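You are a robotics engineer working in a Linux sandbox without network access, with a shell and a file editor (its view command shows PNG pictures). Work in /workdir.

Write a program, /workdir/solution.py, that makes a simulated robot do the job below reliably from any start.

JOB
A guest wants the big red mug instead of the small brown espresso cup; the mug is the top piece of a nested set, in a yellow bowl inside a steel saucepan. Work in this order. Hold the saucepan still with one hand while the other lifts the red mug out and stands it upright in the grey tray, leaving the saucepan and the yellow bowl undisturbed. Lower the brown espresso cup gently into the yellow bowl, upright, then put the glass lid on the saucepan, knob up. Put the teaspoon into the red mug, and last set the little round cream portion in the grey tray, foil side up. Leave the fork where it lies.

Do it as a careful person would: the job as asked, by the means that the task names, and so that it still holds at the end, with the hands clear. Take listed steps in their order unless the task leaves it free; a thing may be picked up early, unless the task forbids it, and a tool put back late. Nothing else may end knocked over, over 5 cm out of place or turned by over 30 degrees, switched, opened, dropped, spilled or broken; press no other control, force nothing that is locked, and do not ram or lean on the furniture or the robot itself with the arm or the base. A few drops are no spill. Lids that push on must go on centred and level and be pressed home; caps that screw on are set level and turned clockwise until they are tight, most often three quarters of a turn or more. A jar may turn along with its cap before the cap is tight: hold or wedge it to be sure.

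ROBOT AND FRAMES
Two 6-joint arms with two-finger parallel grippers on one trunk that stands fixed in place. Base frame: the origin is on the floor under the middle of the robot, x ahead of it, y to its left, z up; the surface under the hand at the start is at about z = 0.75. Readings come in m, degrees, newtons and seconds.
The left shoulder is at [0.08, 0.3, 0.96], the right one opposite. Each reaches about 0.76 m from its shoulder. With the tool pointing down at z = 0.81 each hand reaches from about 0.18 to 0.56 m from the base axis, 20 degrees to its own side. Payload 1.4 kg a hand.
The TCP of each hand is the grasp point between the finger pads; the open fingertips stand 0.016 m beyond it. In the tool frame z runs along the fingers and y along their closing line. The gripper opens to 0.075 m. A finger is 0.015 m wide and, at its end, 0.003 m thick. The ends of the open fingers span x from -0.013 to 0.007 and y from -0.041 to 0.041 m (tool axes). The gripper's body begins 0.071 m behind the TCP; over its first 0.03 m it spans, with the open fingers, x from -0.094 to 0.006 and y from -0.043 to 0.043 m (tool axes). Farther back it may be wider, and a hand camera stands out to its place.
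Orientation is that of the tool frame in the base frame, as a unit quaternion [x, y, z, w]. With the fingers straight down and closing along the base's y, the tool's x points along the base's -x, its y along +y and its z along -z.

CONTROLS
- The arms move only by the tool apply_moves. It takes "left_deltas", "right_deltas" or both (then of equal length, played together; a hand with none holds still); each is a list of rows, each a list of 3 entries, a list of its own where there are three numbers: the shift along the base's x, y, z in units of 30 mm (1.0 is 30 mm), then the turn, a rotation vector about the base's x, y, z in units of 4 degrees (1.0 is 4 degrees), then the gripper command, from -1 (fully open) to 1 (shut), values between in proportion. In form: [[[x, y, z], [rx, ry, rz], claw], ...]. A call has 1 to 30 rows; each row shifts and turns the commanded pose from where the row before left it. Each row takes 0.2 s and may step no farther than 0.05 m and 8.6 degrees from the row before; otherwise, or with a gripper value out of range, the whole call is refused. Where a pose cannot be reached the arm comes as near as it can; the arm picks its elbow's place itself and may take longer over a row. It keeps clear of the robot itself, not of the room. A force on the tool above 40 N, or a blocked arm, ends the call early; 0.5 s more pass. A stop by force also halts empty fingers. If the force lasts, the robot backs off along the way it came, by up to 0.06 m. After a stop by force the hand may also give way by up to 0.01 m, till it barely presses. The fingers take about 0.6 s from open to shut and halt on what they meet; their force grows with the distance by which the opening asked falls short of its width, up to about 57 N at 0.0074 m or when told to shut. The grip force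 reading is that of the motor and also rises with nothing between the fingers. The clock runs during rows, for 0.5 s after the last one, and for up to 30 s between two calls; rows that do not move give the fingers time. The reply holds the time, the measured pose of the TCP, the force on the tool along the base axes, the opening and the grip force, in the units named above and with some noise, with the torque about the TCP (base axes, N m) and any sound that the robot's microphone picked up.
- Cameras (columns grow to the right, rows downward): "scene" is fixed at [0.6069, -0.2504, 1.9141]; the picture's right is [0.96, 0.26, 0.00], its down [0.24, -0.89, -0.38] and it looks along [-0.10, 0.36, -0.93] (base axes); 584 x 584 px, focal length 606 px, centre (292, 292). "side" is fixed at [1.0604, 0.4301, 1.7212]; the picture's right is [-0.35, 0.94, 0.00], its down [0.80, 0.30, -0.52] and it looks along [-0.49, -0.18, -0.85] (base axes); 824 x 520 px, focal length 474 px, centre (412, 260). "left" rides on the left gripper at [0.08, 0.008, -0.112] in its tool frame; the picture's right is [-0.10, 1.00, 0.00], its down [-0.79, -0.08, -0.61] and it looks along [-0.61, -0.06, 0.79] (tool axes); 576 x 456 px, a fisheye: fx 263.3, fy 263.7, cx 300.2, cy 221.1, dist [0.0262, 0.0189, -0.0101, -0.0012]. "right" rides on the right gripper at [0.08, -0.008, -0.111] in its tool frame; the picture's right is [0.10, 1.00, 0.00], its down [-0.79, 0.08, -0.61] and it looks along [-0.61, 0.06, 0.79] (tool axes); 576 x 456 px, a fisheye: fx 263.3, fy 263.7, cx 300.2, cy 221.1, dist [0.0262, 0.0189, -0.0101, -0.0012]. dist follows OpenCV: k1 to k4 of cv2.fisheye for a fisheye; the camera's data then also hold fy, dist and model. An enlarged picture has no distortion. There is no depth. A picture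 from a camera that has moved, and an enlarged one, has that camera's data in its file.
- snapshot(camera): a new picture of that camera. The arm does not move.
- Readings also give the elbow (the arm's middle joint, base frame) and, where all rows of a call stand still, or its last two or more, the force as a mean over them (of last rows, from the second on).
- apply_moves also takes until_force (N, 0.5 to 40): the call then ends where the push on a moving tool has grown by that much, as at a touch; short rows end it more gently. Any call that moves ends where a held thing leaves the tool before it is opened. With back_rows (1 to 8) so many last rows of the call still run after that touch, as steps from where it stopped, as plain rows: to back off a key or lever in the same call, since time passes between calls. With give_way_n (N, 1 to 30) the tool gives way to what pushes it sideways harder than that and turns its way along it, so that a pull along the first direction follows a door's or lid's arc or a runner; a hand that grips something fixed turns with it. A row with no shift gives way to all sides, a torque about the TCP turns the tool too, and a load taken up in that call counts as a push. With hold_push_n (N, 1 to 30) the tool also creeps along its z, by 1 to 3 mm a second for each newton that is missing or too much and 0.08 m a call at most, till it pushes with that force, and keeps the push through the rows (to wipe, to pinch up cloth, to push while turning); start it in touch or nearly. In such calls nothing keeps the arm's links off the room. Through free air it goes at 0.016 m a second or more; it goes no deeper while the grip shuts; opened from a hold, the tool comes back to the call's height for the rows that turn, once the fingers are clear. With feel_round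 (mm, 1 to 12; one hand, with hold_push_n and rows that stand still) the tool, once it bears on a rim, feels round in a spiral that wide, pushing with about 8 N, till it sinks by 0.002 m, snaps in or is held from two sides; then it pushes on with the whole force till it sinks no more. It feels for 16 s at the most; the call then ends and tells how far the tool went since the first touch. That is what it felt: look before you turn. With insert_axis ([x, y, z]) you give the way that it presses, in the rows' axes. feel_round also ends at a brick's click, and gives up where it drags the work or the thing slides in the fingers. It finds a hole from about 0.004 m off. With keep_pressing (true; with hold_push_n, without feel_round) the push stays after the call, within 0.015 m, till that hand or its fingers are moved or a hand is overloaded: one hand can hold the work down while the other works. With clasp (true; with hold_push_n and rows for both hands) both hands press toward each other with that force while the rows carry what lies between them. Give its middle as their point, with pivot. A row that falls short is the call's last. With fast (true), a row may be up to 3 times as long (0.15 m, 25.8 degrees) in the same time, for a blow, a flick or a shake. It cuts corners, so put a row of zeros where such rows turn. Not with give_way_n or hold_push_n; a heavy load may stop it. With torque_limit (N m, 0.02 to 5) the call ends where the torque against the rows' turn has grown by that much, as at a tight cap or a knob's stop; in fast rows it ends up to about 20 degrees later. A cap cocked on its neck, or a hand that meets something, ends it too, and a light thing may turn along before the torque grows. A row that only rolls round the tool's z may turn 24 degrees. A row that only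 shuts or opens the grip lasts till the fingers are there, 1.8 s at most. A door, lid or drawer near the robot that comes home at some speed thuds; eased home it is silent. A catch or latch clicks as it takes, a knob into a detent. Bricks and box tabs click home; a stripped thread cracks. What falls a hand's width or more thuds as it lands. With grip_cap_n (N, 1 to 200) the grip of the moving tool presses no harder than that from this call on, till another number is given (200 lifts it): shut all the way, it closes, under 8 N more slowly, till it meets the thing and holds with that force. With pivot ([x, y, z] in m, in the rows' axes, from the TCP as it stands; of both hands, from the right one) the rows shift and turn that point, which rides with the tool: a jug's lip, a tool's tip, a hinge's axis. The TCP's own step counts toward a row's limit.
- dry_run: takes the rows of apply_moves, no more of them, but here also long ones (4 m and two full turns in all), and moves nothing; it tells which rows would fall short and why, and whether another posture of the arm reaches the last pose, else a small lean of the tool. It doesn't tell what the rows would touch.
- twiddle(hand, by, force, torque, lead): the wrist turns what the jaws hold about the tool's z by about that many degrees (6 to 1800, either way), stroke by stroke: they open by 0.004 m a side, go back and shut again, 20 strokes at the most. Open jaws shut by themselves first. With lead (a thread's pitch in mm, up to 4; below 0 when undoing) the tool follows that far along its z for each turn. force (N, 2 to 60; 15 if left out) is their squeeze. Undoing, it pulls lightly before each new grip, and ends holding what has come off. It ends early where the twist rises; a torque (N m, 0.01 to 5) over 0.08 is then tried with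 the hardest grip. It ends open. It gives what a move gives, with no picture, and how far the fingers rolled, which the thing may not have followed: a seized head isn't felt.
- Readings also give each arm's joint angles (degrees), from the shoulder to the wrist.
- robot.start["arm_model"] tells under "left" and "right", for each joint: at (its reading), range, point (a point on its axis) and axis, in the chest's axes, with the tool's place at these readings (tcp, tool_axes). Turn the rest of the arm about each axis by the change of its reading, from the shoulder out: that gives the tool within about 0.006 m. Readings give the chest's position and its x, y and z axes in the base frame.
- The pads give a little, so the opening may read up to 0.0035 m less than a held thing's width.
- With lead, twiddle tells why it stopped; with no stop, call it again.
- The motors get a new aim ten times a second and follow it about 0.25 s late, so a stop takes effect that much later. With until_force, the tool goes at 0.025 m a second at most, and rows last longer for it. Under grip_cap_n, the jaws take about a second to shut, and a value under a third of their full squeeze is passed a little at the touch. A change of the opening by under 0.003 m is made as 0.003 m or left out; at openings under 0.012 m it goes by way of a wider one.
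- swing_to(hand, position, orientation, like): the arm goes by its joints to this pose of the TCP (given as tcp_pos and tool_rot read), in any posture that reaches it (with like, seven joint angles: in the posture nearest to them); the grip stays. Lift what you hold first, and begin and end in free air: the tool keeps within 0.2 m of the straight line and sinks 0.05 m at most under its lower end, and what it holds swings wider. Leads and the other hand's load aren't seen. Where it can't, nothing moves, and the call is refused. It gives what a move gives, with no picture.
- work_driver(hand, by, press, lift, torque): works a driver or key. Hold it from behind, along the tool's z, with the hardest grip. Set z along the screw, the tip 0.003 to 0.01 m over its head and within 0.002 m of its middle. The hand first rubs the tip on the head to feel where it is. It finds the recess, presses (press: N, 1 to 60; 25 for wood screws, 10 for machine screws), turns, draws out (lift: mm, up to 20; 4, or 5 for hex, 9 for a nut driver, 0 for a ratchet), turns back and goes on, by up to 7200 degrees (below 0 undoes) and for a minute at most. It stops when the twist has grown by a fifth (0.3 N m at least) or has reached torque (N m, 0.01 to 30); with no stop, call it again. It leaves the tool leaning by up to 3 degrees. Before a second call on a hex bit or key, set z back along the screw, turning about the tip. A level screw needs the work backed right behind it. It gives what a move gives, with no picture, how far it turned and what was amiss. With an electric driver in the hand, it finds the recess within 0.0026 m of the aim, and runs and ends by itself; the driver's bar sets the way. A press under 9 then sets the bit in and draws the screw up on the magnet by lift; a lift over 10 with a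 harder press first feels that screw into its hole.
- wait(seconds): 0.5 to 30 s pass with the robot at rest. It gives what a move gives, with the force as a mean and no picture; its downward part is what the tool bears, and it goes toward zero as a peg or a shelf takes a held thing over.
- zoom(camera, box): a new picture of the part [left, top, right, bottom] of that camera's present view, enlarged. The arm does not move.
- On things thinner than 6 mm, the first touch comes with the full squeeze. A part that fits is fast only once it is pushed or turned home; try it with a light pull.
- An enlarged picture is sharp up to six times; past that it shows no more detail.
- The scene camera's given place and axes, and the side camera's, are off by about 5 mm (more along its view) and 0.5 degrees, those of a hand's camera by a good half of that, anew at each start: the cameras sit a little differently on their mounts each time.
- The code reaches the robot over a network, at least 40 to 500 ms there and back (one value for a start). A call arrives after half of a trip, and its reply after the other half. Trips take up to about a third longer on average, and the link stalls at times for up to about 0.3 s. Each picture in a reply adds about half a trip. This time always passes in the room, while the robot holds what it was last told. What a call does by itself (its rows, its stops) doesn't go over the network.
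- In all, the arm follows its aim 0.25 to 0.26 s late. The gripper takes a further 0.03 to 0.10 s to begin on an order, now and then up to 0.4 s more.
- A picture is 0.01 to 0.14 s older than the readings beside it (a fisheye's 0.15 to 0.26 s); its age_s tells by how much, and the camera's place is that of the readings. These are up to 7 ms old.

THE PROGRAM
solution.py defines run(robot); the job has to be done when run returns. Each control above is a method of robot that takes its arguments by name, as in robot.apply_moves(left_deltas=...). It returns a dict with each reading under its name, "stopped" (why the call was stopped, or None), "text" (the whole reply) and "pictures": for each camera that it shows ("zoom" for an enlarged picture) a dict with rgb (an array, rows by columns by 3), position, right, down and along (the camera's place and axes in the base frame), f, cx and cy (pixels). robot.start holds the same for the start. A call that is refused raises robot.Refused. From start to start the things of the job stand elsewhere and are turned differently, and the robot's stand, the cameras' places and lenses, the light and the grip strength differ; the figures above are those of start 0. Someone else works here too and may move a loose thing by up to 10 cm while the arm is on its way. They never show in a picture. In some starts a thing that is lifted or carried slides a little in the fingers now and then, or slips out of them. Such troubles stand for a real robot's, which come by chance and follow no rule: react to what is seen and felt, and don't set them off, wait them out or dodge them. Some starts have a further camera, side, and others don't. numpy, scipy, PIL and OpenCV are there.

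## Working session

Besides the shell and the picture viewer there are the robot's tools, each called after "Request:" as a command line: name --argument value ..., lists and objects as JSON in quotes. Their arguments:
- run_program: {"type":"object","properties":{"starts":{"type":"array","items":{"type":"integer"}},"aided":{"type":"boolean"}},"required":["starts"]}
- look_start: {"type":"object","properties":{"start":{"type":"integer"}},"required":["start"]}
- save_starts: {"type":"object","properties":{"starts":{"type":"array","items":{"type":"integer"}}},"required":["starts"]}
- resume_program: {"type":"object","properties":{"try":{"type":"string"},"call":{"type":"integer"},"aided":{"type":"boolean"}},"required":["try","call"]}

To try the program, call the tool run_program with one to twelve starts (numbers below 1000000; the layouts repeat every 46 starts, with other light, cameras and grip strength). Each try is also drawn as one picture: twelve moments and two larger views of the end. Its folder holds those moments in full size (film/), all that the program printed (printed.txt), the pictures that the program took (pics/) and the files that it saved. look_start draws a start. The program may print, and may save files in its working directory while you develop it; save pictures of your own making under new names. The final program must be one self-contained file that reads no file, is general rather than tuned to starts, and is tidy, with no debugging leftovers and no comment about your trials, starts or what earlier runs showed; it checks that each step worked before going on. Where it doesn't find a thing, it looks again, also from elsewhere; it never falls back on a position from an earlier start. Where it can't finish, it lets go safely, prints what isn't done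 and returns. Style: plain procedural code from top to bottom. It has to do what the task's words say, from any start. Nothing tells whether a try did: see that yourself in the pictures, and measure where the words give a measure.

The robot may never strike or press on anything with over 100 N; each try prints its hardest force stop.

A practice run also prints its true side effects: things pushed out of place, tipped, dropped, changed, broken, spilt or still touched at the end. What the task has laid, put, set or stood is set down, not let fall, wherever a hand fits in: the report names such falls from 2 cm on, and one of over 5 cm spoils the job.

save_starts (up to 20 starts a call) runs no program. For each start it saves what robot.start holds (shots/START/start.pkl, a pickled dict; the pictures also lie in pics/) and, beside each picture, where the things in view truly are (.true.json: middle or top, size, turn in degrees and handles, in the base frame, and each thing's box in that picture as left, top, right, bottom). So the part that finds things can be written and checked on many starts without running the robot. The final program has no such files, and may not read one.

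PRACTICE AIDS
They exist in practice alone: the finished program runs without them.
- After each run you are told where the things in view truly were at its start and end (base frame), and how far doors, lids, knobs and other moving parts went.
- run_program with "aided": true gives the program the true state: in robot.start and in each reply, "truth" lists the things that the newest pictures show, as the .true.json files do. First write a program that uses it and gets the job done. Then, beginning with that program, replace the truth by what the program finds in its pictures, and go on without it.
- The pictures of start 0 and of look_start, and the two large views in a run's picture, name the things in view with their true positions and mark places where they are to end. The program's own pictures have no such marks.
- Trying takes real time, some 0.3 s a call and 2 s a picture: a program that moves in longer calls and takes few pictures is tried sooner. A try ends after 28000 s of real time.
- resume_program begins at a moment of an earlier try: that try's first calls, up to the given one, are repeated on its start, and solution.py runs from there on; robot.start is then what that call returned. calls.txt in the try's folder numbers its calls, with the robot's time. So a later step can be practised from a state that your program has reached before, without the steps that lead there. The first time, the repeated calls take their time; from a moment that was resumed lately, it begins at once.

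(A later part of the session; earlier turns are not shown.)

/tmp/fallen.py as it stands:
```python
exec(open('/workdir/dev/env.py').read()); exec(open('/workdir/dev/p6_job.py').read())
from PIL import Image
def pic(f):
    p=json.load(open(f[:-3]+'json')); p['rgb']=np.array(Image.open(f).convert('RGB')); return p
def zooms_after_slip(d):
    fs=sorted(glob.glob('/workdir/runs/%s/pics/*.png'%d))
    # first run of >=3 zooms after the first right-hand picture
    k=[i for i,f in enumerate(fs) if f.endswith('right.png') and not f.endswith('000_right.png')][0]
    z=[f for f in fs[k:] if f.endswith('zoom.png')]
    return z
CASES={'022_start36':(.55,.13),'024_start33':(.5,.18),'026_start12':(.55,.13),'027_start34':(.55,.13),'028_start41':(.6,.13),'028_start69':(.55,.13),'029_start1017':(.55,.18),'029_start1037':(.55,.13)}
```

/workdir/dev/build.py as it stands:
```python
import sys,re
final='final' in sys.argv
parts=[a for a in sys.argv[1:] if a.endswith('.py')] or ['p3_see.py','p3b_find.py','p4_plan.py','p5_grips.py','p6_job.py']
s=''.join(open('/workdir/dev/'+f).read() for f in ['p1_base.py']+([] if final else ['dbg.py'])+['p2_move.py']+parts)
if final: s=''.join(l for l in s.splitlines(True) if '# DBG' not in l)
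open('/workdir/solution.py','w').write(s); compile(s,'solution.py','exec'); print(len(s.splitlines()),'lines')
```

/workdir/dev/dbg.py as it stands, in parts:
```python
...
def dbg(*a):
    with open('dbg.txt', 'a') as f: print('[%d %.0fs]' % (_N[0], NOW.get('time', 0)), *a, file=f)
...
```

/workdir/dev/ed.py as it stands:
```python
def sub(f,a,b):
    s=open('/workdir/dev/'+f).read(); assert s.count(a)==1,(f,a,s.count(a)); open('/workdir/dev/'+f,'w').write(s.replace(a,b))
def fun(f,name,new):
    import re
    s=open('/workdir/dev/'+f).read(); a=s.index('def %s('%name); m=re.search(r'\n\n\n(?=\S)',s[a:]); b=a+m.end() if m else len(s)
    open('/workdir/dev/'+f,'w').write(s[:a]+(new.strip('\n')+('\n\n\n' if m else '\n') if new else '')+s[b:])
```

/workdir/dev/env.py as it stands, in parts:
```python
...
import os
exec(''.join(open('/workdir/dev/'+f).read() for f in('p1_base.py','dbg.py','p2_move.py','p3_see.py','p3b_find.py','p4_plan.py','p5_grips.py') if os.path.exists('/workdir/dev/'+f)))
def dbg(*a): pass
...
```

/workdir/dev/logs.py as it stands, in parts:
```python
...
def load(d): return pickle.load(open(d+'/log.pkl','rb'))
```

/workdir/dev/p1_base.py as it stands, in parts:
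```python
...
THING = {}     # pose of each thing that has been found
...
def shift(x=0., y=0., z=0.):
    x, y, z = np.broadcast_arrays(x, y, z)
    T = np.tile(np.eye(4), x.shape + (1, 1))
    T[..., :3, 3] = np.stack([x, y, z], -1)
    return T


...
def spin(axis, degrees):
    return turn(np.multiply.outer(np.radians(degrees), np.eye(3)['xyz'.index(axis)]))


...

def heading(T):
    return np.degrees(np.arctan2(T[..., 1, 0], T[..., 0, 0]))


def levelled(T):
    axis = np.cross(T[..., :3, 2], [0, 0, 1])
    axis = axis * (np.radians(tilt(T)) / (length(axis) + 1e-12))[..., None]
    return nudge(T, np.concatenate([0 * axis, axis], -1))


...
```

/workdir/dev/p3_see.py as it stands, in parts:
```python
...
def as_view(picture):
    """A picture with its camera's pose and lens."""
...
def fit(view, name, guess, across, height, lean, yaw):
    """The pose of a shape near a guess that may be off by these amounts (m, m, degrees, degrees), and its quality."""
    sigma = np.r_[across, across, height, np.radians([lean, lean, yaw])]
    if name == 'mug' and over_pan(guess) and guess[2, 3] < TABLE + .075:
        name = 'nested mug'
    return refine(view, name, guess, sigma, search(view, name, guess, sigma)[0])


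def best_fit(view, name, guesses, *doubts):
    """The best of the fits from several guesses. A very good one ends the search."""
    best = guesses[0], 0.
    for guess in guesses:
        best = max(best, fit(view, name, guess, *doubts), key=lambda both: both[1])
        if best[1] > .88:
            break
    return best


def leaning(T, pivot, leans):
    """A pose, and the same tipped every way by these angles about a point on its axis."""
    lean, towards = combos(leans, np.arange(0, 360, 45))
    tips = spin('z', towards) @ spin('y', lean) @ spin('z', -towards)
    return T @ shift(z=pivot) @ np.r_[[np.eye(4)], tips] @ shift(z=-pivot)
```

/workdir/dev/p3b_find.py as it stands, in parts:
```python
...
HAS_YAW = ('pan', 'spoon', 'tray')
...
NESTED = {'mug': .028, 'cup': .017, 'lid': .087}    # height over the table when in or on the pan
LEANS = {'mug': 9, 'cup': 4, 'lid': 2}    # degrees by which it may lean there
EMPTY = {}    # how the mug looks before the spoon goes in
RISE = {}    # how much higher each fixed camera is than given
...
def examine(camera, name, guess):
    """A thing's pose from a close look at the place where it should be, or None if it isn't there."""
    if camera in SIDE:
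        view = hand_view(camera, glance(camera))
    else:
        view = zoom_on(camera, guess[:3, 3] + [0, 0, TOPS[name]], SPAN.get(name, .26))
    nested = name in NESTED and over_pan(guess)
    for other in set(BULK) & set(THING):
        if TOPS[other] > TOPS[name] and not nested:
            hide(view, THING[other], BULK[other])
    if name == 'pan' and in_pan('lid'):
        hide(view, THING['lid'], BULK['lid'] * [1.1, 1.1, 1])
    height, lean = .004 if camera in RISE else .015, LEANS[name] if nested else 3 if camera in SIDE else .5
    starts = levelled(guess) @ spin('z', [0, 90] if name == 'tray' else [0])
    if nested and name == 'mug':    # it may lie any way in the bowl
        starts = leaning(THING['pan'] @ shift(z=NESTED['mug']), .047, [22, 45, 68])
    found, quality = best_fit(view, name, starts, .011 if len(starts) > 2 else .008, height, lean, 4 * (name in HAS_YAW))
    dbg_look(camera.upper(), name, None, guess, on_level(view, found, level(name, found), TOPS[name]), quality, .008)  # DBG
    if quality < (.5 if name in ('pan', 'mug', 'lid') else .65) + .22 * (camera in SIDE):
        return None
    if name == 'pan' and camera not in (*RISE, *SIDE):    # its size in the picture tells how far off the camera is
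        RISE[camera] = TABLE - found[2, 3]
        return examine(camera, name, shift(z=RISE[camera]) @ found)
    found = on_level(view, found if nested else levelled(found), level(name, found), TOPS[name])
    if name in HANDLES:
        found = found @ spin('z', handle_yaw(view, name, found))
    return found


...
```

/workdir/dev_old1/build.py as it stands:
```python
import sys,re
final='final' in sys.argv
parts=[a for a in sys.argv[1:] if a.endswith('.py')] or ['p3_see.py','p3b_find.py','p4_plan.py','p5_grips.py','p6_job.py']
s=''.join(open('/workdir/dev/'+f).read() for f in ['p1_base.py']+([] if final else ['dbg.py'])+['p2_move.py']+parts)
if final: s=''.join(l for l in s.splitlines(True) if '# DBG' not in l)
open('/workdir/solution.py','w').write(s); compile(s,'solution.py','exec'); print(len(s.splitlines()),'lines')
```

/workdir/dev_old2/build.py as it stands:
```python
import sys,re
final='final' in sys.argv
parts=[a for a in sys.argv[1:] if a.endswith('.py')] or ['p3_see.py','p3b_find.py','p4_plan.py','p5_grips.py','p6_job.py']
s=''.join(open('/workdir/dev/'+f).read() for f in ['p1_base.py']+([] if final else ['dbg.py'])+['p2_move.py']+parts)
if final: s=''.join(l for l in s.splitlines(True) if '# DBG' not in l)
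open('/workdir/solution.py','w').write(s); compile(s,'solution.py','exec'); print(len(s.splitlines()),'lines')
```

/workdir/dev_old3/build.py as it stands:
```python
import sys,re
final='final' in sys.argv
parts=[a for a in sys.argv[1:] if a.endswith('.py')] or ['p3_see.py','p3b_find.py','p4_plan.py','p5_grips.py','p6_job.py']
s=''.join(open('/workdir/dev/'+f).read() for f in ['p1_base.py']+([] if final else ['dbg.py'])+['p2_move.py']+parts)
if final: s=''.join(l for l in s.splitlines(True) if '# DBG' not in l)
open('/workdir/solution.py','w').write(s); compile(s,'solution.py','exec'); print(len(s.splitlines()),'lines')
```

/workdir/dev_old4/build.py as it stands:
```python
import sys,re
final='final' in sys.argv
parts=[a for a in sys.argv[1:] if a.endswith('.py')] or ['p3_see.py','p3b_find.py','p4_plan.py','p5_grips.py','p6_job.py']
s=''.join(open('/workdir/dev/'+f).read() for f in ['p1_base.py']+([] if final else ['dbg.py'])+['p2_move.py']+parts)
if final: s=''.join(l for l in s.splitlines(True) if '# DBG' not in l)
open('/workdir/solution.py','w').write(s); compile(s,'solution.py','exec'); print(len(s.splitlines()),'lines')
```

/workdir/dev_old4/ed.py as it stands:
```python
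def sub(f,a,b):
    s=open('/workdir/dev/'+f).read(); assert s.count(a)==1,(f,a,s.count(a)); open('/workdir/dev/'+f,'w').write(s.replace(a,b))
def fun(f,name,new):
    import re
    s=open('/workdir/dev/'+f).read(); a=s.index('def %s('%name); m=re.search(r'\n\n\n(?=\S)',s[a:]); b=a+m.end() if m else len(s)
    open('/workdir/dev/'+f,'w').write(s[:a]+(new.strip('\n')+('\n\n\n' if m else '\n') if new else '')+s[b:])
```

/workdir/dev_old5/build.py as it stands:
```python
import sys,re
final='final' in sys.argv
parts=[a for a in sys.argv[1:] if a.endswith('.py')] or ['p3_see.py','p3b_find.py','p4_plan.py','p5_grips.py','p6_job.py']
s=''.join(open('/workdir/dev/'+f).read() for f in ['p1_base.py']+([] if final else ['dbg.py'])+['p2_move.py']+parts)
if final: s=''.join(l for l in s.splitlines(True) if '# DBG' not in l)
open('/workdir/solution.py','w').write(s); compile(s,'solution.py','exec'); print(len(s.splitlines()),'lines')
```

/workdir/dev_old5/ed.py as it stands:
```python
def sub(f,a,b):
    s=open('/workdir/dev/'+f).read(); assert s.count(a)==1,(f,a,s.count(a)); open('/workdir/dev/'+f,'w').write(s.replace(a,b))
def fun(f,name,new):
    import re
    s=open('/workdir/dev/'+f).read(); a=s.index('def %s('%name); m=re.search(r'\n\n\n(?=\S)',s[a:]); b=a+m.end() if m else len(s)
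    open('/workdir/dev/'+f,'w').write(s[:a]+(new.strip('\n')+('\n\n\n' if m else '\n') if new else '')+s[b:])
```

```bash
cd /workdir; python3 - <<'E'
exec(open('/workdir/dev/ed.py').read())
sub('p3b_find.py',"""    starts = levelled(guess) @ spin('z', [0, 90] if name == 'tray' else [0])
    if nested and name == 'mug':    # it may lie any way in the bowl
        starts = leaning(THING['pan'] @ shift(z=NESTED['mug']), .047, [22, 45, 68])
    found, quality = best_fit(view, name, starts, .011 if len(starts) > 2 else .008, height, lean, 4 * (name in HAS_YAW))
""","""    starts, across = levelled(guess) @ spin('z', TURNS.get(name, [0])), .008
    if nested and name == 'mug':    # it may lie any way in the bowl
        starts, across = leaning(THING['pan'] @ shift(z=NESTED['mug']), .047, [22, 45, 68]), .011
    found, quality = best_fit(view, name, starts, across, height, lean, 4 * (name in HAS_YAW))
""")
sub('p3b_find.py',"""EMPTY = {} ""","""TURNS = {'tray': [0, 90], 'pan': np.arange(0, 360, 10)}    # a first guess may have the right place but be turned
EMPTY = {} """)
sub('p1_base.py',"""def heading(T):
    return np.degrees(np.arctan2(T[..., 1, 0], T[..., 0, 0]))


""","")
open('/workdir/dev/dbg.py','a').write("""def heading(T):
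    return np.degrees(np.arctan2(T[..., 1, 0], T[..., 0, 0]))
""")
E
cat > /tmp/t31.py <<'E'
exec(open('/tmp/fallen.py').read())
P=pickle.load(open('/tmp/pans.pkl','rb'))
o=[]
for d,f,T,q in P[-36:]:
    v=as_view(pic(f)); t=time.time()
    qs=[fit(v,'pan',T@spin('z',a),.008,.004,.5,4) for a in range(20,341,10)]
    k=int(np.argmax([x[1] for x in qs]))
    print(d[-9:],'true %.2f false %.2f @%d'%(q,qs[k][1],20+10*k),'%.1fs'%(time.time()-t),end=' | ',flush=True)
E
python3 /tmp/t31.py; python3 dev/show.py runs/030_start103 | cut -c1-170 | head -70
```

```text
7_start38 true 0.98 false 0.84 @90 17.0s | 7_start39 true 0.99 false 0.84 @90 16.3s | _start117 true 0.99 false 0.84 @90 16.9s | 8_start34 true 0.95 false 0.80 @280 17.5s | 8_start38 true 0.98 false 0.84 @90 18.3s | 8_start40 true 0.97 false 0.80 @280 17.6s | 8_start41 true 0.93 false 0.88 @260 17.5s | 8_start43 true 0.99 false 0.79 @280 17.1s | 8_start44 true 0.97 false 0.83 @90 16.7s | 8_start45 true 0.98 false 0.82 @90 16.7s | 8_start49 true 0.99 false 0.80 @270 16.9s | 8_start69 true 0.99 false 0.83 @90 16.7s | 8_start82 true 0.99 false 0.82 @270 17.3s | 8_start88 true 0.98 false 0.84 @100 17.0s | start1001 true 0.99 false 0.83 @260 16.8s | start1005 true 0.95 false 0.84 @270 17.4s | start1009 true 0.98 false 0.82 @270 17.4s | start1013 true 0.98 false 0.83 @270 16.3s | start1017 true 0.99 false 0.82 @80 16.0s | start1021 true 0.99 false 0.83 @100 15.9s | start1025 true 0.94 false 0.81 @280 16.2s | start1029 true 0.99 false 0.79 @90 16.3s | start1033 true 0.96 false 0.84 @80 16.3s | start1037 true 0.99 false 0.84 @100 15.9s | start1041 true 0.97 false 0.82 @100 16.2s | start1045 true 0.98 false 0.81 @260 16.1s | _start101 true 0.96 false 0.82 @260 16.4s | _start102 true 0.95 false 0.83 @270 16.9s | _start103 true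 0.94 false 0.83 @100 16.3s | start1037 true 0.99 false 0.84 @100 17.0s | _start104 true 0.99 false 0.80 @280 16.8s | _start105 true 0.98 false 0.79 @270 16.7s | _start106 true 0.97 false 0.82 @90 16.4s | _start107 true 0.99 false 0.81 @90 16.5s | 
Still running in the background as job /tmp/bash_jobs.1000/4f6a021f72b0 (pid 12883).
```

```bash
cd /workdir; sleep 20; cat /tmp/bash_jobs.1000/4f6a021f72b0/stdout | tail -n +2 | cut -c1-170 | head -80; python3 - <<'E'
exec(open('/workdir/dev/ed.py').read())
sub('p3_see.py',"if best[1] > .88:","if best[1] > .9:")
E
```

```text
=mug[19 15s] L l pan d4 q.85 1,2,7/0,-2,0 #9; !![50] test drop of mug []; TROUBLE[50] test drop of mug; L S mug d8 q.90 -12,-5,-105/-14,15,-7 #16;  mug [.543 .144 .777] y
=mug[63 106s] choose mug [('right', (-.52))]; grip right mug value -.52 [39. 63. 37. 26. -1. -5.]; grip right mug value -9.41 [46. 76. 6. 87. 2. 4.]; TROUBLE[69] right ha
=mug[79 140s] choose mug [('right', (-.54))]; grip right mug value -.54 [41. 64. 33. 29. 6. -6.]; grip right mug value -9.34 [42. 75. 6. 90. 8. .]; TROUBLE[85] right hand
=mug[95 189s] choose mug [('right', (-.76))]; grip right mug value -.76 [42. 66. 30. 31. 7. -10.]; grip right mug value -9.34 [41. 76. 6. 87. 4. -10.]; TROUBLE[101] right
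=mug[111 228s] choose mug [('right', (-.79))]; grip right mug value -.79 [42. 66. 29. 32. 5. -12.]; grip right mug value -.65 [41. 65. 34. 28. 2. -10.]; !![130] row 8 (ri
=mug[143 301s] choose mug [('right', (-.55))]; grip right mug value -.55 [41. 68. 29. 26. . -17.]; grip right mug value -.90 [41. 70. 25. 30. 7. -7.]; H r mug d4 q.49 7,1
```

```bash
cd /workdir; grep -v ' drive ' runs/030_start103/dbg.txt | sed -n '14,150p' | grep -v 'LOOK S \(tray\|lid\|cup\|cream\|spoon\)\|jaws\|travel\|mount' | cut -c1-190
```

```text
[19 15s] grip left pan value 1.35 [-31.   5. 130.   5. -12. -32.]
[23 36s] LOOK l pan doubt 0.014 q 0.78 [-0.5 -9.2 18.7] [-0.6 -1.9 -0.6] offset [0. 0. 0.] #8
[24 38s] grip left pan value 1.34 [-33.   2. 131.   5. -13. -33.]
[26 41s] LOOK l pan doubt 0.004 q 0.85 [0.7 2.2 7.1] [ 0.3 -2.   0.5] offset [  6.   5. -11.] #9
[28 43s] LOOK l pan doubt 0.004 q 0.73 [ 0.2 -0.9  2.2] [ 0.2 -0.1 -0.7] offset [ 10.   5. -10.] #10
[30 45s] LOOK l pan doubt 0.004 q 0.67 [ 1.3 -1.8  0.6] [ 0.3 -0.5 -0.4] offset [ 10.   4. -12.] #11
[35 52s] LOOK S mug doubt 0.008 q 0.89 [0.7 3.3 0. ] [-7.3  0.8 -0.4] offset [13. -9.  3.] #12
[35 52s] choose mug [('right', np.float64(0.29))]
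[35 52s] grip right mug value 0.29 [ 40.  61.  38.  28.   1. -12.]
[40 68s] LOOK r mug doubt 0.014 q 0.82 [-16.2   4.  -10.5] [ 4.8  3.6 -0. ] offset [0. 0. 0.] #13
[41 70s] grip right mug value 0.41 [38. 61. 40. 29. -3. -9.]
[43 73s] LOOK r mug doubt 0.004 q 0.86 [-0.5  4.5  4. ] [-0.3  0.5  0. ] offset [ 4. 12. 13.] #14
[45 75s] LOOK r mug doubt 0.004 q 0.61 [-0.9  0.8  0.3] [ 0.9  0.7 -0. ] offset [3. 7. 9.] #15
[50 86s] !! test drop of the mug []
[50 86s] TROUBLE test drop of the mug
[58 106s] LOOK S mug doubt 0.008 q 0.90 [ -11.9   -5.1 -105.4] [-14.5  15.3  -6.6] offset [ -1. -13.   1.] #16
[63 106s] truth  | mug [0.543 0.144 0.777] y-171 t20 | bowl [0.548 0.136 0.754] y-170 t16
[63 106s] ===== mug
[63 106s] choose mug [('right', np.float64(-0.52))]
[63 106s] grip right mug value -0.52 [39. 63. 37. 26. -1. -5.]
[68 125s] LOOK r mug doubt 0.014 q 0.77 [ -2.9  12.9 -15. ] [-1.1  4.9  0. ] offset [0. 0. 0.] #22
[69 127s] grip right mug value -9.41 [46. 76.  6. 87.  2.  4.]
[69 127s] TROUBLE the right hand has no way to the mug
[74 140s] LOOK S mug doubt 0.008 q 0.85 [ 0.4 -0.6  0. ] [ -6.4  -5.6 -14.3] offset [ -1. -16.   3.] #23
[79 140s] truth  | mug [0.543 0.147 0.774] y-171 t24
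[79 140s] ===== mug
[79 140s] choose mug [('right', np.float64(-0.54))]
[79 140s] grip right mug value -0.54 [41. 64. 33. 29.  6. -6.]
[84 174s] LOOK r mug doubt 0.014 q 0.71 [-12.3   1.5 -10.4] [-3.1  3.9  0. ] offset [0. 0. 0.] #29
[85 175s] grip right mug value -9.34 [42. 75.  6. 90.  8.  0.]
[85 175s] TROUBLE the right hand has no way to the mug
[90 189s] LOOK S mug doubt 0.008 q 0.88 [ 1.7 -1.7  0. ] [ 8.  26.8 77.6] offset [  2. -19.   4.] #30
[95 189s] truth  | bowl [0.55  0.135 0.753] y-168 t22
[95 189s] ===== mug
[95 189s] choose mug [('right', np.float64(-0.76))]
[95 189s] grip right mug value -0.76 [ 42.  66.  30.  31.   7. -10.]
[100 212s] LOOK r mug doubt 0.014 q 0.69 [-11.8   3.4 -12.2] [-0.   5.1  0. ] offset [0. 0. 0.] #36
[101 214s] grip right mug value -9.34 [ 41.  76.   6.  87.   4. -10.]
[101 214s] TROUBLE the right hand has no way to the mug
[106 228s] LOOK S mug doubt 0.008 q 0.88 [-0.4 -1.6  0. ] [ 7.3 28.1 68.1] offset [  2. -21.   5.] #37
[111 228s] ===== mug
[111 228s] choose mug [('right', np.float64(-0.79))]
[111 228s] grip right mug value -0.79 [ 42.  66.  29.  32.   5. -12.]
[116 262s] LOOK r mug doubt 0.014 q 0.68 [ -9.    5.6 -13.3] [2.9 2.4 0. ] offset [0. 0. 0.] #43
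[117 263s] grip right mug value -0.65 [ 41.  65.  34.  28.   2. -10.]
[122 269s] LOOK r mug doubt 0.004 q 0.72 [0.9 5.5 2.4] [-0.1  2.7 -0. ] offset [ 1.  4. 14.] #44
[124 272s] LOOK r mug doubt 0.004 q 0.73 [ 2.1  5.8 -0.2] [1.  1.5 0. ] offset [-6. -2. 12.] #45
[130 282s] !! stopped in row 8 (right hand): the held thing left the tool; the commanded pose is now the measured one ['stopped in row 8 (right hand): the held thing left the tool; the comma
[130 282s] TROUBLE stopped in row 8 (right hand): the held thing left the tool; the commanded pose is now the measured one
[138 301s] LOOK S mug doubt 0.008 q 0.90 [ 25.1   6.1 -61. ] [  3.9 -11.4 -10.7] offset [ 12. -14.   8.] #46
[143 301s] truth  | mug [0.564 0.156 0.77 ] y171 t18 | bowl [0.562 0.132 0.753] y-161 t22
[143 301s] ===== mug
[143 301s] choose mug [('right', np.float64(-0.55))]
[143 301s] grip right mug value -0.55 [ 41.  68.  29.  26.   0. -17.]
[148 321s] LOOK r mug doubt 0.014 q 0.84 [-14.3   6.3 -13.6] [ 2.8  5.7 -0. ] offset [0. 0. 0.] #52
[149 322s] grip right mug value -0.90 [41. 70. 25. 30.  7. -7.]
[151 324s] LOOK r mug doubt 0.007 q 0.84 [ 1.6 -1.7  0.4] [-1.1  0.3  0. ] offset [-4.  3. 13.] #53
[153 327s] LOOK r mug doubt 0.004 q 0.78 [-2.2 -0.3  1. ] [ 0.5  0.2 -0. ] offset [-7.  2. 12.] #54
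[155 329s] LOOK r mug doubt 0.004 q 0.71 [5.  4.3 0.6] [-1.2  0.3 -0. ] offset [-5.  3. 11.] #55
[162 342s] HOLD r mug doubt 0.004 q 0.49 [ 6.8  9.7 -1.9] [ 2.9  0.8 -0. ] offset [-11.  -4.  10.] #56
[162 342s] HOLD r mug doubt 0.010 q 0.77 [15.3 15.2  2. ] [ 12.4 -12.3  -0. ] offset [-11.  -4.  10.] #57
[162 342s] put mug value -0.11 [ 0.511 -0.306  0.753] [ -5.  21. 109.   5.   0.  -2.]
[166 354s] HOLD r mug doubt 0.004 q 0.88 [ 0.9  1.5 -0.1] [ 0.5 -1.2 -0. ] offset [-11.  -4.  10.] #58
[166 354s] LOOK r tray doubt 0.014 q 0.87 [-7.  -0.9  0.9] [ 1.1 -0.9 -1.5] offset [-11.  -4.  10.] #59
[168 356s] HOLD r mug doubt 0.004 q 0.90 [-1.  -0.5  0.2] [-0.3  0.9  0. ] offset [-0. -0. 11.] #60
[168 356s] LOOK r tray doubt 0.005 q 0.84 [-1.4  2.   0.2] [-0.5  0.1  0.1] offset [-0. -0. 11.] #61
[169 356s] LOOK r mug doubt 0.006 q 0.73 [ 1.5 -4.5  0. ] [-1.2  1.1 -0. ] offset [ 1. -3. 10.] #62
[169 356s] tilts mug true 3 believed 1
[173 363s] touched early 2.0 [1.5, 0.9, 1.7]
[185 392s] LOOK S pan doubt 0.008 q 0.96 [0.2 2.4 0. ] [-0.1 -0.1  0.4] offset [10. -1. -1.] #63
[186 392s] LOOK S mug doubt 0.008 q 0.74 [-0.5  1.6 -2.2] [-0.4  1.3 -0. ] offset [10. -5. -2.] #64
```

```bash
cd /workdir; cat > /tmp/t32.py <<'E'
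exec(open('/tmp/fallen.py').read())
d='/workdir/runs/030_start102'
L=load(d) if False else None
P=[p for p in pickle.load(open('/tmp/pans.pkl','rb')) if p[0].endswith('030_start102')][0]
v=as_view(pic(P[1])); t=time.time()
T,q=best_fit(v,'pan',P[2]@spin('z',-90)@spin('z',TURNS['pan']),.008,.015,.5,4); print(q,heading(T),time.time()-t)
E
python3 /tmp/t32.py; python3 dev/build.py final; grep -n 'dbg\|DBG' solution.py; python3 -m pyflakes solution.py 2>&1 | head
```

```text
0.9507512002410153 -179.14507988490791 4.653684377670288
1443 lines
python3.13: No module named pyflakes
```

Request:
run_program --starts '[2000,2004,2008,2012,2016,2020,2024,2028,2032,2036,2040,2044]'

```text
start 2000: the program ran to its end; ended at 621 s after 328 calls; force stops 0; side effects: none; picture: runs/031_start2000/film.png
truly, at the start (base frame, m): saucepan middle [0.467, 0.13, 0.799], turned 180.0 degrees; red mug middle [0.526, 0.13, 0.823], turned -180.0 degrees; spoon tray middle [0.459, -0.259, 0.764], turned -20.0 degrees; yellow bowl middle [0.544, 0.13, 0.785], turned -180.0 degrees; espresso cup middle [0.4, 0.385, 0.78], turned 30.0 degrees; saucepan lid middle [0.605, 0.365, 0.779], turned 4.0 degrees; teaspoon middle [0.245, 0.345, 0.755], turned -69.0 degrees; cream portion middle [0.298, 0.0, 0.759], turned -16.0 degrees; fork middle [0.75, -0.15, 0.756], turned -180.0 degrees
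truly, at the end (base frame, m): saucepan middle [0.466, 0.13, 0.799], turned 180.0 degrees; red mug middle [0.486, -0.227, 0.802], turned 141.0 degrees; spoon tray middle [0.459, -0.259, 0.764], turned -20.0 degrees; yellow bowl middle [0.546, 0.135, 0.785], turned -172.0 degrees; espresso cup middle [0.546, 0.152, 0.796], turned 47.0 degrees; saucepan lid middle [0.551, 0.13, 0.866], turned -26.0 degrees; teaspoon middle [0.517, -0.247, 0.818], turned 153.0 degrees; cream portion middle [0.425, -0.287, 0.763], turned -55.0 degrees

start 2004: the program ran to its end; ended at 542 s after 327 calls; force stops 0; side effects: none; picture: runs/031_start2004/film.png
truly, at the start (base frame, m): saucepan middle [0.517, 0.13, 0.799], turned 180.0 degrees; red mug middle [0.576, 0.13, 0.823], turned -180.0 degrees; spoon tray middle [0.557, -0.152, 0.764], turned 90.0 degrees; yellow bowl middle [0.594, 0.13, 0.785], turned -180.0 degrees; espresso cup middle [0.602, 0.354, 0.78], turned 131.0 degrees; saucepan lid middle [0.797, 0.366, 0.779], turned 112.0 degrees; teaspoon middle [0.38, 0.452, 0.755], turned -44.0 degrees; cream portion middle [0.4, -0.096, 0.759], turned 71.0 degrees; fork middle [0.8, -0.15, 0.756], turned -180.0 degrees
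truly, at the end (base frame, m): saucepan middle [0.517, 0.131, 0.799], turned 179.0 degrees; red mug middle [0.546, -0.123, 0.802], turned 151.0 degrees; spoon tray middle [0.557, -0.152, 0.764], turned 90.0 degrees; yellow bowl middle [0.594, 0.131, 0.785], turned -178.0 degrees; espresso cup middle [0.574, 0.139, 0.795], turned 150.0 degrees; saucepan lid middle [0.601, 0.13, 0.865], turned 95.0 degrees; teaspoon middle [0.577, -0.146, 0.819], turned 133.0 degrees; cream portion middle [0.493, -0.21, 0.763], turned 43.0 degrees
Trouble: the left hand does not get where it is sent

start 2008: the program ran to its end; ended at 511 s after 274 calls; force stops 0; side effects: none; picture: runs/031_start2008/film.png
truly, at the start (base frame, m): saucepan middle [0.467, 0.18, 0.799], turned 180.0 degrees; red mug middle [0.526, 0.18, 0.823], turned -180.0 degrees; spoon tray middle [0.507, -0.212, 0.764], turned 19.0 degrees; yellow bowl middle [0.544, 0.18, 0.785], turned -180.0 degrees; espresso cup middle [0.522, 0.336, 0.78], turned 126.0 degrees; saucepan lid middle [0.754, 0.41, 0.779], turned -155.0 degrees; teaspoon middle [0.358, 0.424, 0.755], turned 169.0 degrees; cream portion middle [0.285, -0.005, 0.759], turned -169.0 degrees; fork middle [0.75, -0.1, 0.756], turned -180.0 degrees
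truly, at the end (base frame, m): saucepan middle [0.467, 0.18, 0.799], turned 180.0 degrees; red mug middle [0.505, -0.175, 0.802], turned 157.0 degrees; spoon tray middle [0.507, -0.212, 0.764], turned 19.0 degrees; yellow bowl middle [0.544, 0.181, 0.785], turned -179.0 degrees; espresso cup middle [0.528, 0.183, 0.795], turned -175.0 degrees; saucepan lid middle [0.551, 0.18, 0.865], turned 175.0 degrees; teaspoon middle [0.537, -0.193, 0.818], turned 146.0 degrees; cream portion middle [0.478, -0.295, 0.763], turned 104.0 degrees

start 2012: the program ran to its end; ended at 678 s after 372 calls; force stops 0; side effects: none; picture: runs/031_start2012/film.png
truly, at the start (base frame, m): saucepan middle [0.467, 0.13, 0.799], turned 180.0 degrees; red mug middle [0.526, 0.13, 0.823], turned -180.0 degrees; spoon tray middle [0.501, -0.226, 0.764], turned 83.0 degrees; yellow bowl middle [0.544, 0.13, 0.785], turned -180.0 degrees; espresso cup middle [0.573, 0.456, 0.78], turned -12.0 degrees; saucepan lid middle [0.792, 0.352, 0.779], turned -34.0 degrees; teaspoon middle [0.29, 0.363, 0.755], turned 94.0 degrees; cream portion middle [0.346, -0.011, 0.759], turned -118.0 degrees; fork middle [0.75, -0.15, 0.756], turned -180.0 degrees
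truly, at the end (base frame, m): saucepan middle [0.467, 0.131, 0.799], turned 179.0 degrees; red mug middle [0.462, -0.202, 0.802], turned 112.0 degrees; spoon tray middle [0.501, -0.226, 0.764], turned 83.0 degrees; yellow bowl middle [0.556, 0.13, 0.784], turned 174.0 degrees; espresso cup middle [0.57, 0.163, 0.791], turned 27.0 degrees; saucepan lid middle [0.551, 0.131, 0.866], turned -64.0 degrees; teaspoon middle [0.477, -0.231, 0.816], turned 124.0 degrees; cream portion middle [0.572, -0.209, 0.763], turned 179.0 degrees
Trouble: stopped in row 13 (right hand): the held thing left the tool; the commanded pose is now the measured one
Trouble: stopped in row 7 (left hand): the held thing left the tool; the commanded pose is now the measured one

start 2016: the program ran to its end; ended at 491 s after 286 calls; force stops 0; side effects: none; picture: runs/031_start2016/film.png
truly, at the start (base frame, m): saucepan middle [0.467, 0.13, 0.799], turned 180.0 degrees; red mug middle [0.526, 0.13, 0.823], turned -180.0 degrees; spoon tray middle [0.481, -0.233, 0.764], turned -121.0 degrees; yellow bowl middle [0.544, 0.13, 0.785], turned -180.0 degrees; espresso cup middle [0.464, 0.433, 0.78], turned -152.0 degrees; saucepan lid middle [0.765, 0.378, 0.779], turned -21.0 degrees; teaspoon middle [0.271, 0.344, 0.755], turned 137.0 degrees; cream portion middle [0.255, -0.014, 0.759], turned -77.0 degrees; fork middle [0.75, -0.15, 0.756], turned -180.0 degrees
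truly, at the end (base frame, m): saucepan middle [0.466, 0.131, 0.799], turned 180.0 degrees; red mug middle [0.479, -0.215, 0.802], turned -178.0 degrees; spoon tray middle [0.481, -0.233, 0.764], turned -121.0 degrees; yellow bowl middle [0.545, 0.133, 0.785], turned -174.0 degrees; espresso cup middle [0.527, 0.14, 0.795], turned 165.0 degrees; saucepan lid middle [0.551, 0.13, 0.865], turned -52.0 degrees; teaspoon middle [0.507, -0.234, 0.82], turned 115.0 degrees; cream portion middle [0.511, -0.321, 0.763], turned 163.0 degrees

start 2020: the program ran to its end; ended at 658 s after 340 calls; force stops 0; side effects: none; picture: runs/031_start2020/film.png
truly, at the start (base frame, m): saucepan middle [0.467, 0.13, 0.799], turned 180.0 degrees; red mug middle [0.526, 0.13, 0.823], turned -180.0 degrees; spoon tray middle [0.441, -0.269, 0.764], turned 120.0 degrees; yellow bowl middle [0.544, 0.13, 0.785], turned -180.0 degrees; espresso cup middle [0.572, 0.427, 0.78], turned -18.0 degrees; saucepan lid middle [0.8, 0.371, 0.779], turned -137.0 degrees; teaspoon middle [0.368, 0.399, 0.755], turned -50.0 degrees; cream portion middle [0.249, 0.053, 0.759], turned -60.0 degrees; fork middle [0.75, -0.15, 0.756], turned -180.0 degrees
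truly, at the end (base frame, m): saucepan middle [0.467, 0.131, 0.799], turned 179.0 degrees; red mug middle [0.439, -0.236, 0.802], turned 171.0 degrees; spoon tray middle [0.441, -0.269, 0.764], turned 120.0 degrees; yellow bowl middle [0.547, 0.135, 0.785], turned -172.0 degrees; espresso cup middle [0.549, 0.149, 0.796], turned 37.0 degrees; saucepan lid middle [0.55, 0.129, 0.865], turned -162.0 degrees; teaspoon middle [0.469, -0.251, 0.816], turned 128.0 degrees; cream portion middle [0.415, -0.355, 0.763], turned -144.0 degrees
Trouble: the right hand does not see the cream where it was

start 2024: the program ran to its end; ended at 622 s after 293 calls; force stops 0; side effects: none; picture: runs/031_start2024/film.png
truly, at the start (base frame, m): saucepan middle [0.467, 0.13, 0.799], turned 180.0 degrees; red mug middle [0.526, 0.13, 0.823], turned -180.0 degrees; spoon tray middle [0.478, -0.097, 0.764], turned -98.0 degrees; yellow bowl middle [0.544, 0.13, 0.785], turned -180.0 degrees; espresso cup middle [0.487, 0.373, 0.78], turned 75.0 degrees; saucepan lid middle [0.793, 0.309, 0.779], turned 56.0 degrees; teaspoon middle [0.237, 0.425, 0.755], turned -89.0 degrees; cream portion middle [0.263, -0.12, 0.759], turned -172.0 degrees; fork middle [0.75, -0.15, 0.756], turned -180.0 degrees
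truly, at the end (base frame, m): saucepan middle [0.467, 0.129, 0.799], turned -180.0 degrees; red mug middle [0.473, -0.06, 0.802], turned 139.0 degrees; spoon tray middle [0.478, -0.097, 0.764], turned -98.0 degrees; yellow bowl middle [0.547, 0.134, 0.785], turned -173.0 degrees; espresso cup middle [0.535, 0.147, 0.795], turned 133.0 degrees; saucepan lid middle [0.55, 0.128, 0.866], turned 37.0 degrees; teaspoon middle [0.5, -0.079, 0.818], turned 144.0 degrees; cream portion middle [0.404, -0.146, 0.763], turned 60.0 degrees

start 2028: the program ran to its end; ended at 689 s after 363 calls; force stops 0; side effects: none; picture: runs/031_start2028/film.png
truly, at the start (base frame, m): saucepan middle [0.467, 0.13, 0.799], turned 180.0 degrees; red mug middle [0.526, 0.13, 0.823], turned -180.0 degrees; spoon tray middle [0.452, -0.192, 0.764], turned 179.0 degrees; yellow bowl middle [0.544, 0.13, 0.785], turned -180.0 degrees; espresso cup middle [0.448, 0.407, 0.78], turned 77.0 degrees; saucepan lid middle [0.77, 0.343, 0.779], turned -19.0 degrees; teaspoon middle [0.413, 0.272, 0.755], turned 4.0 degrees; cream portion middle [0.244, -0.006, 0.759], turned 66.0 degrees; fork middle [0.75, -0.15, 0.756], turned -180.0 degrees
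truly, at the end (base frame, m): saucepan middle [0.466, 0.131, 0.799], turned 180.0 degrees; red mug middle [0.46, -0.159, 0.802], turned 143.0 degrees; spoon tray middle [0.452, -0.192, 0.764], turned 179.0 degrees; yellow bowl middle [0.545, 0.128, 0.784], turned 179.0 degrees; espresso cup middle [0.512, 0.132, 0.792], turned 147.0 degrees; saucepan lid middle [0.551, 0.13, 0.866], turned -51.0 degrees; teaspoon middle [0.485, -0.18, 0.816], turned 128.0 degrees; cream portion middle [0.395, -0.223, 0.763], turned -18.0 degrees
Trouble: stopped in row 4 (left hand): the held thing left the tool; the commanded pose is now the measured one

start 2032: the program ran to its end; ended at 670 s after 327 calls; force stops 0; side effects: none; picture: runs/031_start2032/film.png
truly, at the start (base frame, m): saucepan middle [0.417, 0.18, 0.799], turned 180.0 degrees; red mug middle [0.476, 0.18, 0.823], turned -180.0 degrees; spoon tray middle [0.458, -0.211, 0.764], turned -178.0 degrees; yellow bowl middle [0.494, 0.18, 0.785], turned -180.0 degrees; espresso cup middle [0.46, 0.436, 0.78], turned 145.0 degrees; saucepan lid middle [0.767, 0.43, 0.779], turned -12.0 degrees; teaspoon middle [0.243, 0.515, 0.755], turned 16.0 degrees; cream portion middle [0.377, -0.011, 0.759], turned 9.0 degrees; fork middle [0.7, -0.1, 0.756], turned -180.0 degrees
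truly, at the end (base frame, m): saucepan middle [0.424, 0.183, 0.799], turned 178.0 degrees; red mug middle [0.446, -0.193, 0.802], turned 127.0 degrees; spoon tray middle [0.458, -0.211, 0.764], turned -178.0 degrees; yellow bowl middle [0.505, 0.183, 0.784], turned 162.0 degrees; espresso cup middle [0.488, 0.209, 0.792], turned 123.0 degrees; saucepan lid middle [0.506, 0.179, 0.865], turned -41.0 degrees; teaspoon middle [0.472, -0.222, 0.819], turned 137.0 degrees; cream portion middle [0.521, -0.277, 0.763], turned -65.0 degrees

start 2036: the program ran to its end; ended at 447 s after 267 calls; force stops 0; side effects: none; picture: runs/031_start2036/film.png
truly, at the start (base frame, m): saucepan middle [0.417, 0.18, 0.799], turned 180.0 degrees; red mug middle [0.476, 0.18, 0.823], turned -180.0 degrees; spoon tray middle [0.445, -0.169, 0.764], turned 84.0 degrees; yellow bowl middle [0.494, 0.18, 0.785], turned -180.0 degrees; espresso cup middle [0.485, 0.408, 0.78], turned -79.0 degrees; saucepan lid middle [0.675, 0.42, 0.779], turned -65.0 degrees; teaspoon middle [0.233, 0.465, 0.755], turned -14.0 degrees; cream portion middle [0.366, 0.023, 0.759], turned -2.0 degrees; fork middle [0.7, -0.1, 0.756], turned -180.0 degrees
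truly, at the end (base frame, m): saucepan middle [0.417, 0.18, 0.799], turned 180.0 degrees; red mug middle [0.443, -0.134, 0.802], turned 145.0 degrees; spoon tray middle [0.445, -0.169, 0.764], turned 84.0 degrees; yellow bowl middle [0.494, 0.181, 0.785], turned -177.0 degrees; espresso cup middle [0.471, 0.188, 0.796], turned 160.0 degrees; saucepan lid middle [0.5, 0.18, 0.865], turned -86.0 degrees; teaspoon middle [0.475, -0.152, 0.819], turned 147.0 degrees; cream portion middle [0.374, -0.222, 0.763], turned -83.0 degrees

start 2040: the program ran to its end; ended at 563 s after 286 calls; force stops 0; side effects: none; picture: runs/031_start2040/film.png
truly, at the start (base frame, m): saucepan middle [0.467, 0.13, 0.799], turned 180.0 degrees; red mug middle [0.526, 0.13, 0.823], turned -180.0 degrees; spoon tray middle [0.494, -0.268, 0.764], turned 79.0 degrees; yellow bowl middle [0.544, 0.13, 0.785], turned -180.0 degrees; espresso cup middle [0.567, 0.287, 0.78], turned -111.0 degrees; saucepan lid middle [0.774, 0.332, 0.779], turned 27.0 degrees; teaspoon middle [0.395, 0.312, 0.755], turned -151.0 degrees; cream portion middle [0.244, 0.119, 0.759], turned -140.0 degrees; fork middle [0.75, -0.15, 0.756], turned -180.0 degrees
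truly, at the end (base frame, m): saucepan middle [0.47, 0.131, 0.799], turned 178.0 degrees; red mug middle [0.494, -0.238, 0.802], turned 133.0 degrees; spoon tray middle [0.494, -0.268, 0.764], turned 78.0 degrees; yellow bowl middle [0.548, 0.129, 0.785], turned -177.0 degrees; espresso cup middle [0.527, 0.132, 0.795], turned 177.0 degrees; saucepan lid middle [0.553, 0.128, 0.866], turned -2.0 degrees; teaspoon middle [0.52, -0.269, 0.82], turned 134.0 degrees; cream portion middle [0.428, -0.282, 0.763], turned 94.0 degrees

start 2044: the program ran to its end; ended at 335 s after 184 calls; force stops 0; side effects: none; picture: runs/031_start2044/film.png
truly, at the start (base frame, m): saucepan middle [0.367, 0.23, 0.799], turned 180.0 degrees; red mug middle [0.426, 0.23, 0.823], turned -180.0 degrees; spoon tray middle [0.326, -0.146, 0.764], turned -149.0 degrees; yellow bowl middle [0.444, 0.23, 0.785], turned -180.0 degrees; espresso cup middle [0.345, 0.508, 0.78], turned -180.0 degrees; saucepan lid middle [0.764, 0.471, 0.779], turned 16.0 degrees; teaspoon middle [0.211, 0.589, 0.755], turned -82.0 degrees; cream portion middle [0.343, 0.064, 0.759], turned -19.0 degrees; fork middle [0.65, -0.05, 0.756], turned -180.0 degrees
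truly, at the end (base frame, m): saucepan middle [0.367, 0.23, 0.799], turned 180.0 degrees; red mug middle [0.426, 0.23, 0.823], turned -180.0 degrees; spoon tray middle [0.326, -0.146, 0.764], turned -149.0 degrees; yellow bowl middle [0.444, 0.23, 0.785], turned -180.0 degrees; espresso cup middle [0.345, 0.508, 0.78], turned -180.0 degrees; saucepan lid middle [0.764, 0.471, 0.779], turned 16.0 degrees; teaspoon middle [0.211, 0.589, 0.755], turned -82.0 degrees; cream portion middle [0.343, 0.064, 0.759], turned -19.0 degrees
Trouble: the left hand does not get where it is sent
Trouble: the left hand does not get where it is sent
Trouble: the left hand does not get where it is sent
Trouble: the left hand does not get where it is sent
Trouble: the left hand does not get where it is sent
Trouble: the left hand does not get where it is sent
Trouble: the left hand does not get where it is sent
Trouble: the left hand does not get where it is sent
Not done: stand the red mug in the tray
Not done: lower the espresso cup into the yellow bowl
Not done: put the lid on the saucepan
Not done: put the teaspoon into the mug
Not done: set the cream portion in the tray
```

```bash
cd /workdir; cp solution.py banked_031.py; head -50 runs/031_start2044/calls.txt | tr '\n' ';'; ls runs/031_start2044/pics | grep -v json | head -50 | tr '\n' ' '; ls runs | grep 'start20$\|start66$'
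```

```text
1 7.1 s apply_moves;2 8.1 s apply_moves;3 14.9 s apply_moves;4 15.9 s apply_moves;5 16.1 s snapshot;6 17.6 s zoom;7 18.6 s zoom;8 19.5 s snapshot;9 20.5 s zoom;10 21.6 s snapshot;11 22.8 s zoom;12 23.7 s snapshot;13 24.7 s zoom;14 25.8 s snapshot;15 26.7 s zoom;16 27.9 s snapshot;17 28.7 s zoom;18 29.6 s zoom;19 31.1 s zoom;20 31.9 s zoom;21 33.6 s apply_moves;22 40.4 s apply_moves;23 40.6 s snapshot;24 42.7 s apply_moves;25 45.5 s apply_moves;26 45.9 s snapshot;27 48.2 s apply_moves;28 49.4 s apply_moves;29 49.7 s snapshot;30 51.4 s apply_moves;31 52.8 s apply_moves;32 54.1 s wait;33 57.3 s apply_moves;34 58.5 s wait;35 65.3 s apply_moves;36 65.7 s zoom;37 66.7 s zoom;38 67.8 s zoom;39 68.5 s zoom;40 69.6 s zoom;41 70.7 s zoom;42 71.7 s zoom;43 73.5 s apply_moves;44 80.3 s apply_moves;45 80.6 s snapshot;46 82.3 s apply_moves;47 85.1 s apply_moves;48 85.4 s snapshot;49 87.9 s apply_moves;50 89.0 s apply_moves;000_left.png 000_right.png 000_scene.png 000_side.png 007_scene.png 008_zoom.png 009_zoom.png 010_scene.png 011_zoom.png 012_scene.png 013_zoom.png 014_scene.png 015_zoom.png 016_scene.png 017_zoom.png 018_scene.png 019_zoom.png 020_zoom.png 021_zoom.png 022_zoom.png 027_left.png 031_left.png 034_left.png 044_zoom.png 045_zoom.png 046_zoom.png 047_zoom.png 048_zoom.png 049_zoom.png 051_zoom.png 055_left.png 058_left.png 068_zoom.png 069_zoom.png 070_zoom.png 071_zoom.png 072_zoom.png 073_zoom.png 074_zoom.png 079_left.png 083_left.png 093_zoom.png 094_zoom.png 095_zoom.png 096_zoom.png 097_zoom.png 098_zoom.png 099_zoom.png 103_left.png 107_left.png 012_start20
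```

View /workdir/runs/031_start2044/film.png

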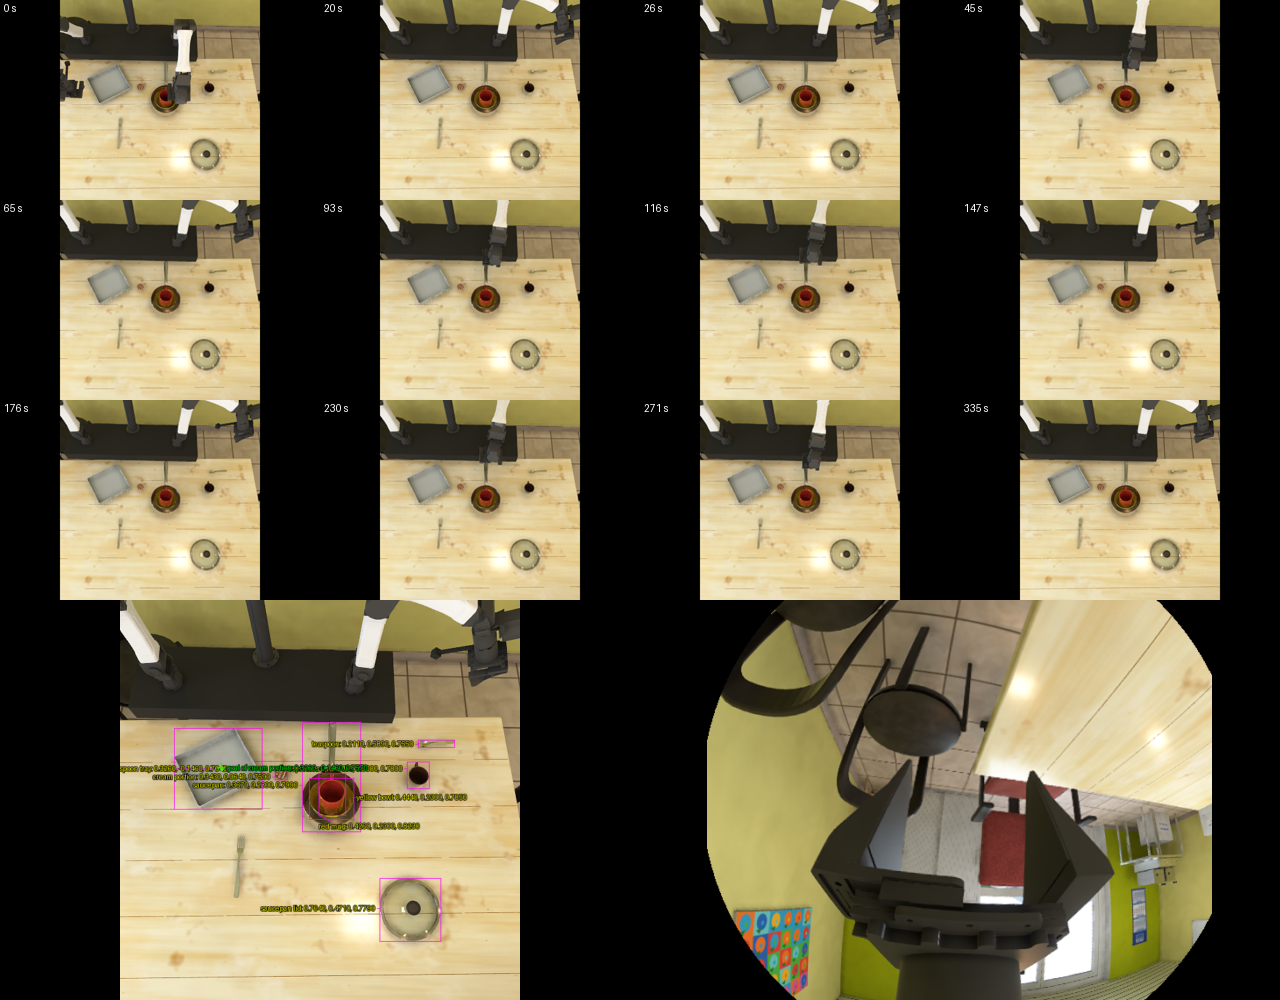

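```bash
cd /workdir; python3 dev/build.py; python3 - <<'E'
import glob,json
done={}
for d in sorted(glob.glob('/workdir/runs/0[23]*')):
    r=int(d.split('/')[-1][:3]); n=int(d.split('start')[1])
    if r>=24 and r!=30: done.setdefault(n%46,[]).append(r)
print('never',[k for k in range(46) if k not in done])
print('not since 027',[k for k in range(46) if k in done and max(done[k])<27])
for k in range(46):
    t={t['name']:t for t in json.load(open('/workdir/shots/%d/pics/000_scene.true.json'%k))['things']}
    print(k,t['saucepan']['centre'][:2],end='; ')
E
```

```text
1545 lines
never [2, 19]
not since 027 [6, 7, 10, 11, 14, 15, 18, 28]
0 [0.467, 0.13]; 1 [0.517, 0.18]; 2 [0.517, 0.13]; 3 [0.467, 0.13]; 4 [0.467, 0.13]; 5 [0.467, 0.18]; 6 [0.467, 0.13]; 7 [0.467, 0.13]; 8 [0.417, 0.18]; 9 [0.467, 0.13]; 10 [0.467, 0.13]; 11 [0.467, 0.13]; 12 [0.417, 0.18]; 13 [0.467, 0.13]; 14 [0.467, 0.13]; 15 [0.467, 0.13]; 16 [0.467, 0.13]; 17 [0.467, 0.18]; 18 [0.517, 0.18]; 19 [0.467, 0.18]; 20 [0.367, 0.23]; 21 [0.467, 0.13]; 22 [0.467, 0.13]; 23 [0.467, 0.13]; 24 [0.467, 0.13]; 25 [0.467, 0.13]; 26 [0.517, 0.13]; 27 [0.467, 0.18]; 28 [0.467, 0.13]; 29 [0.467, 0.13]; 30 [0.467, 0.18]; 31 [0.467, 0.13]; 32 [0.417, 0.18]; 33 [0.417, 0.18]; 34 [0.467, 0.13]; 35 [0.417, 0.18]; 36 [0.467, 0.13]; 37 [0.467, 0.13]; 38 [0.467, 0.13]; 39 [0.467, 0.13]; 40 [0.467, 0.13]; 41 [0.517, 0.13]; 42 [0.467, 0.13]; 43 [0.467, 0.13]; 44 [0.467, 0.13]; 45 [0.467, 0.13]; 
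```

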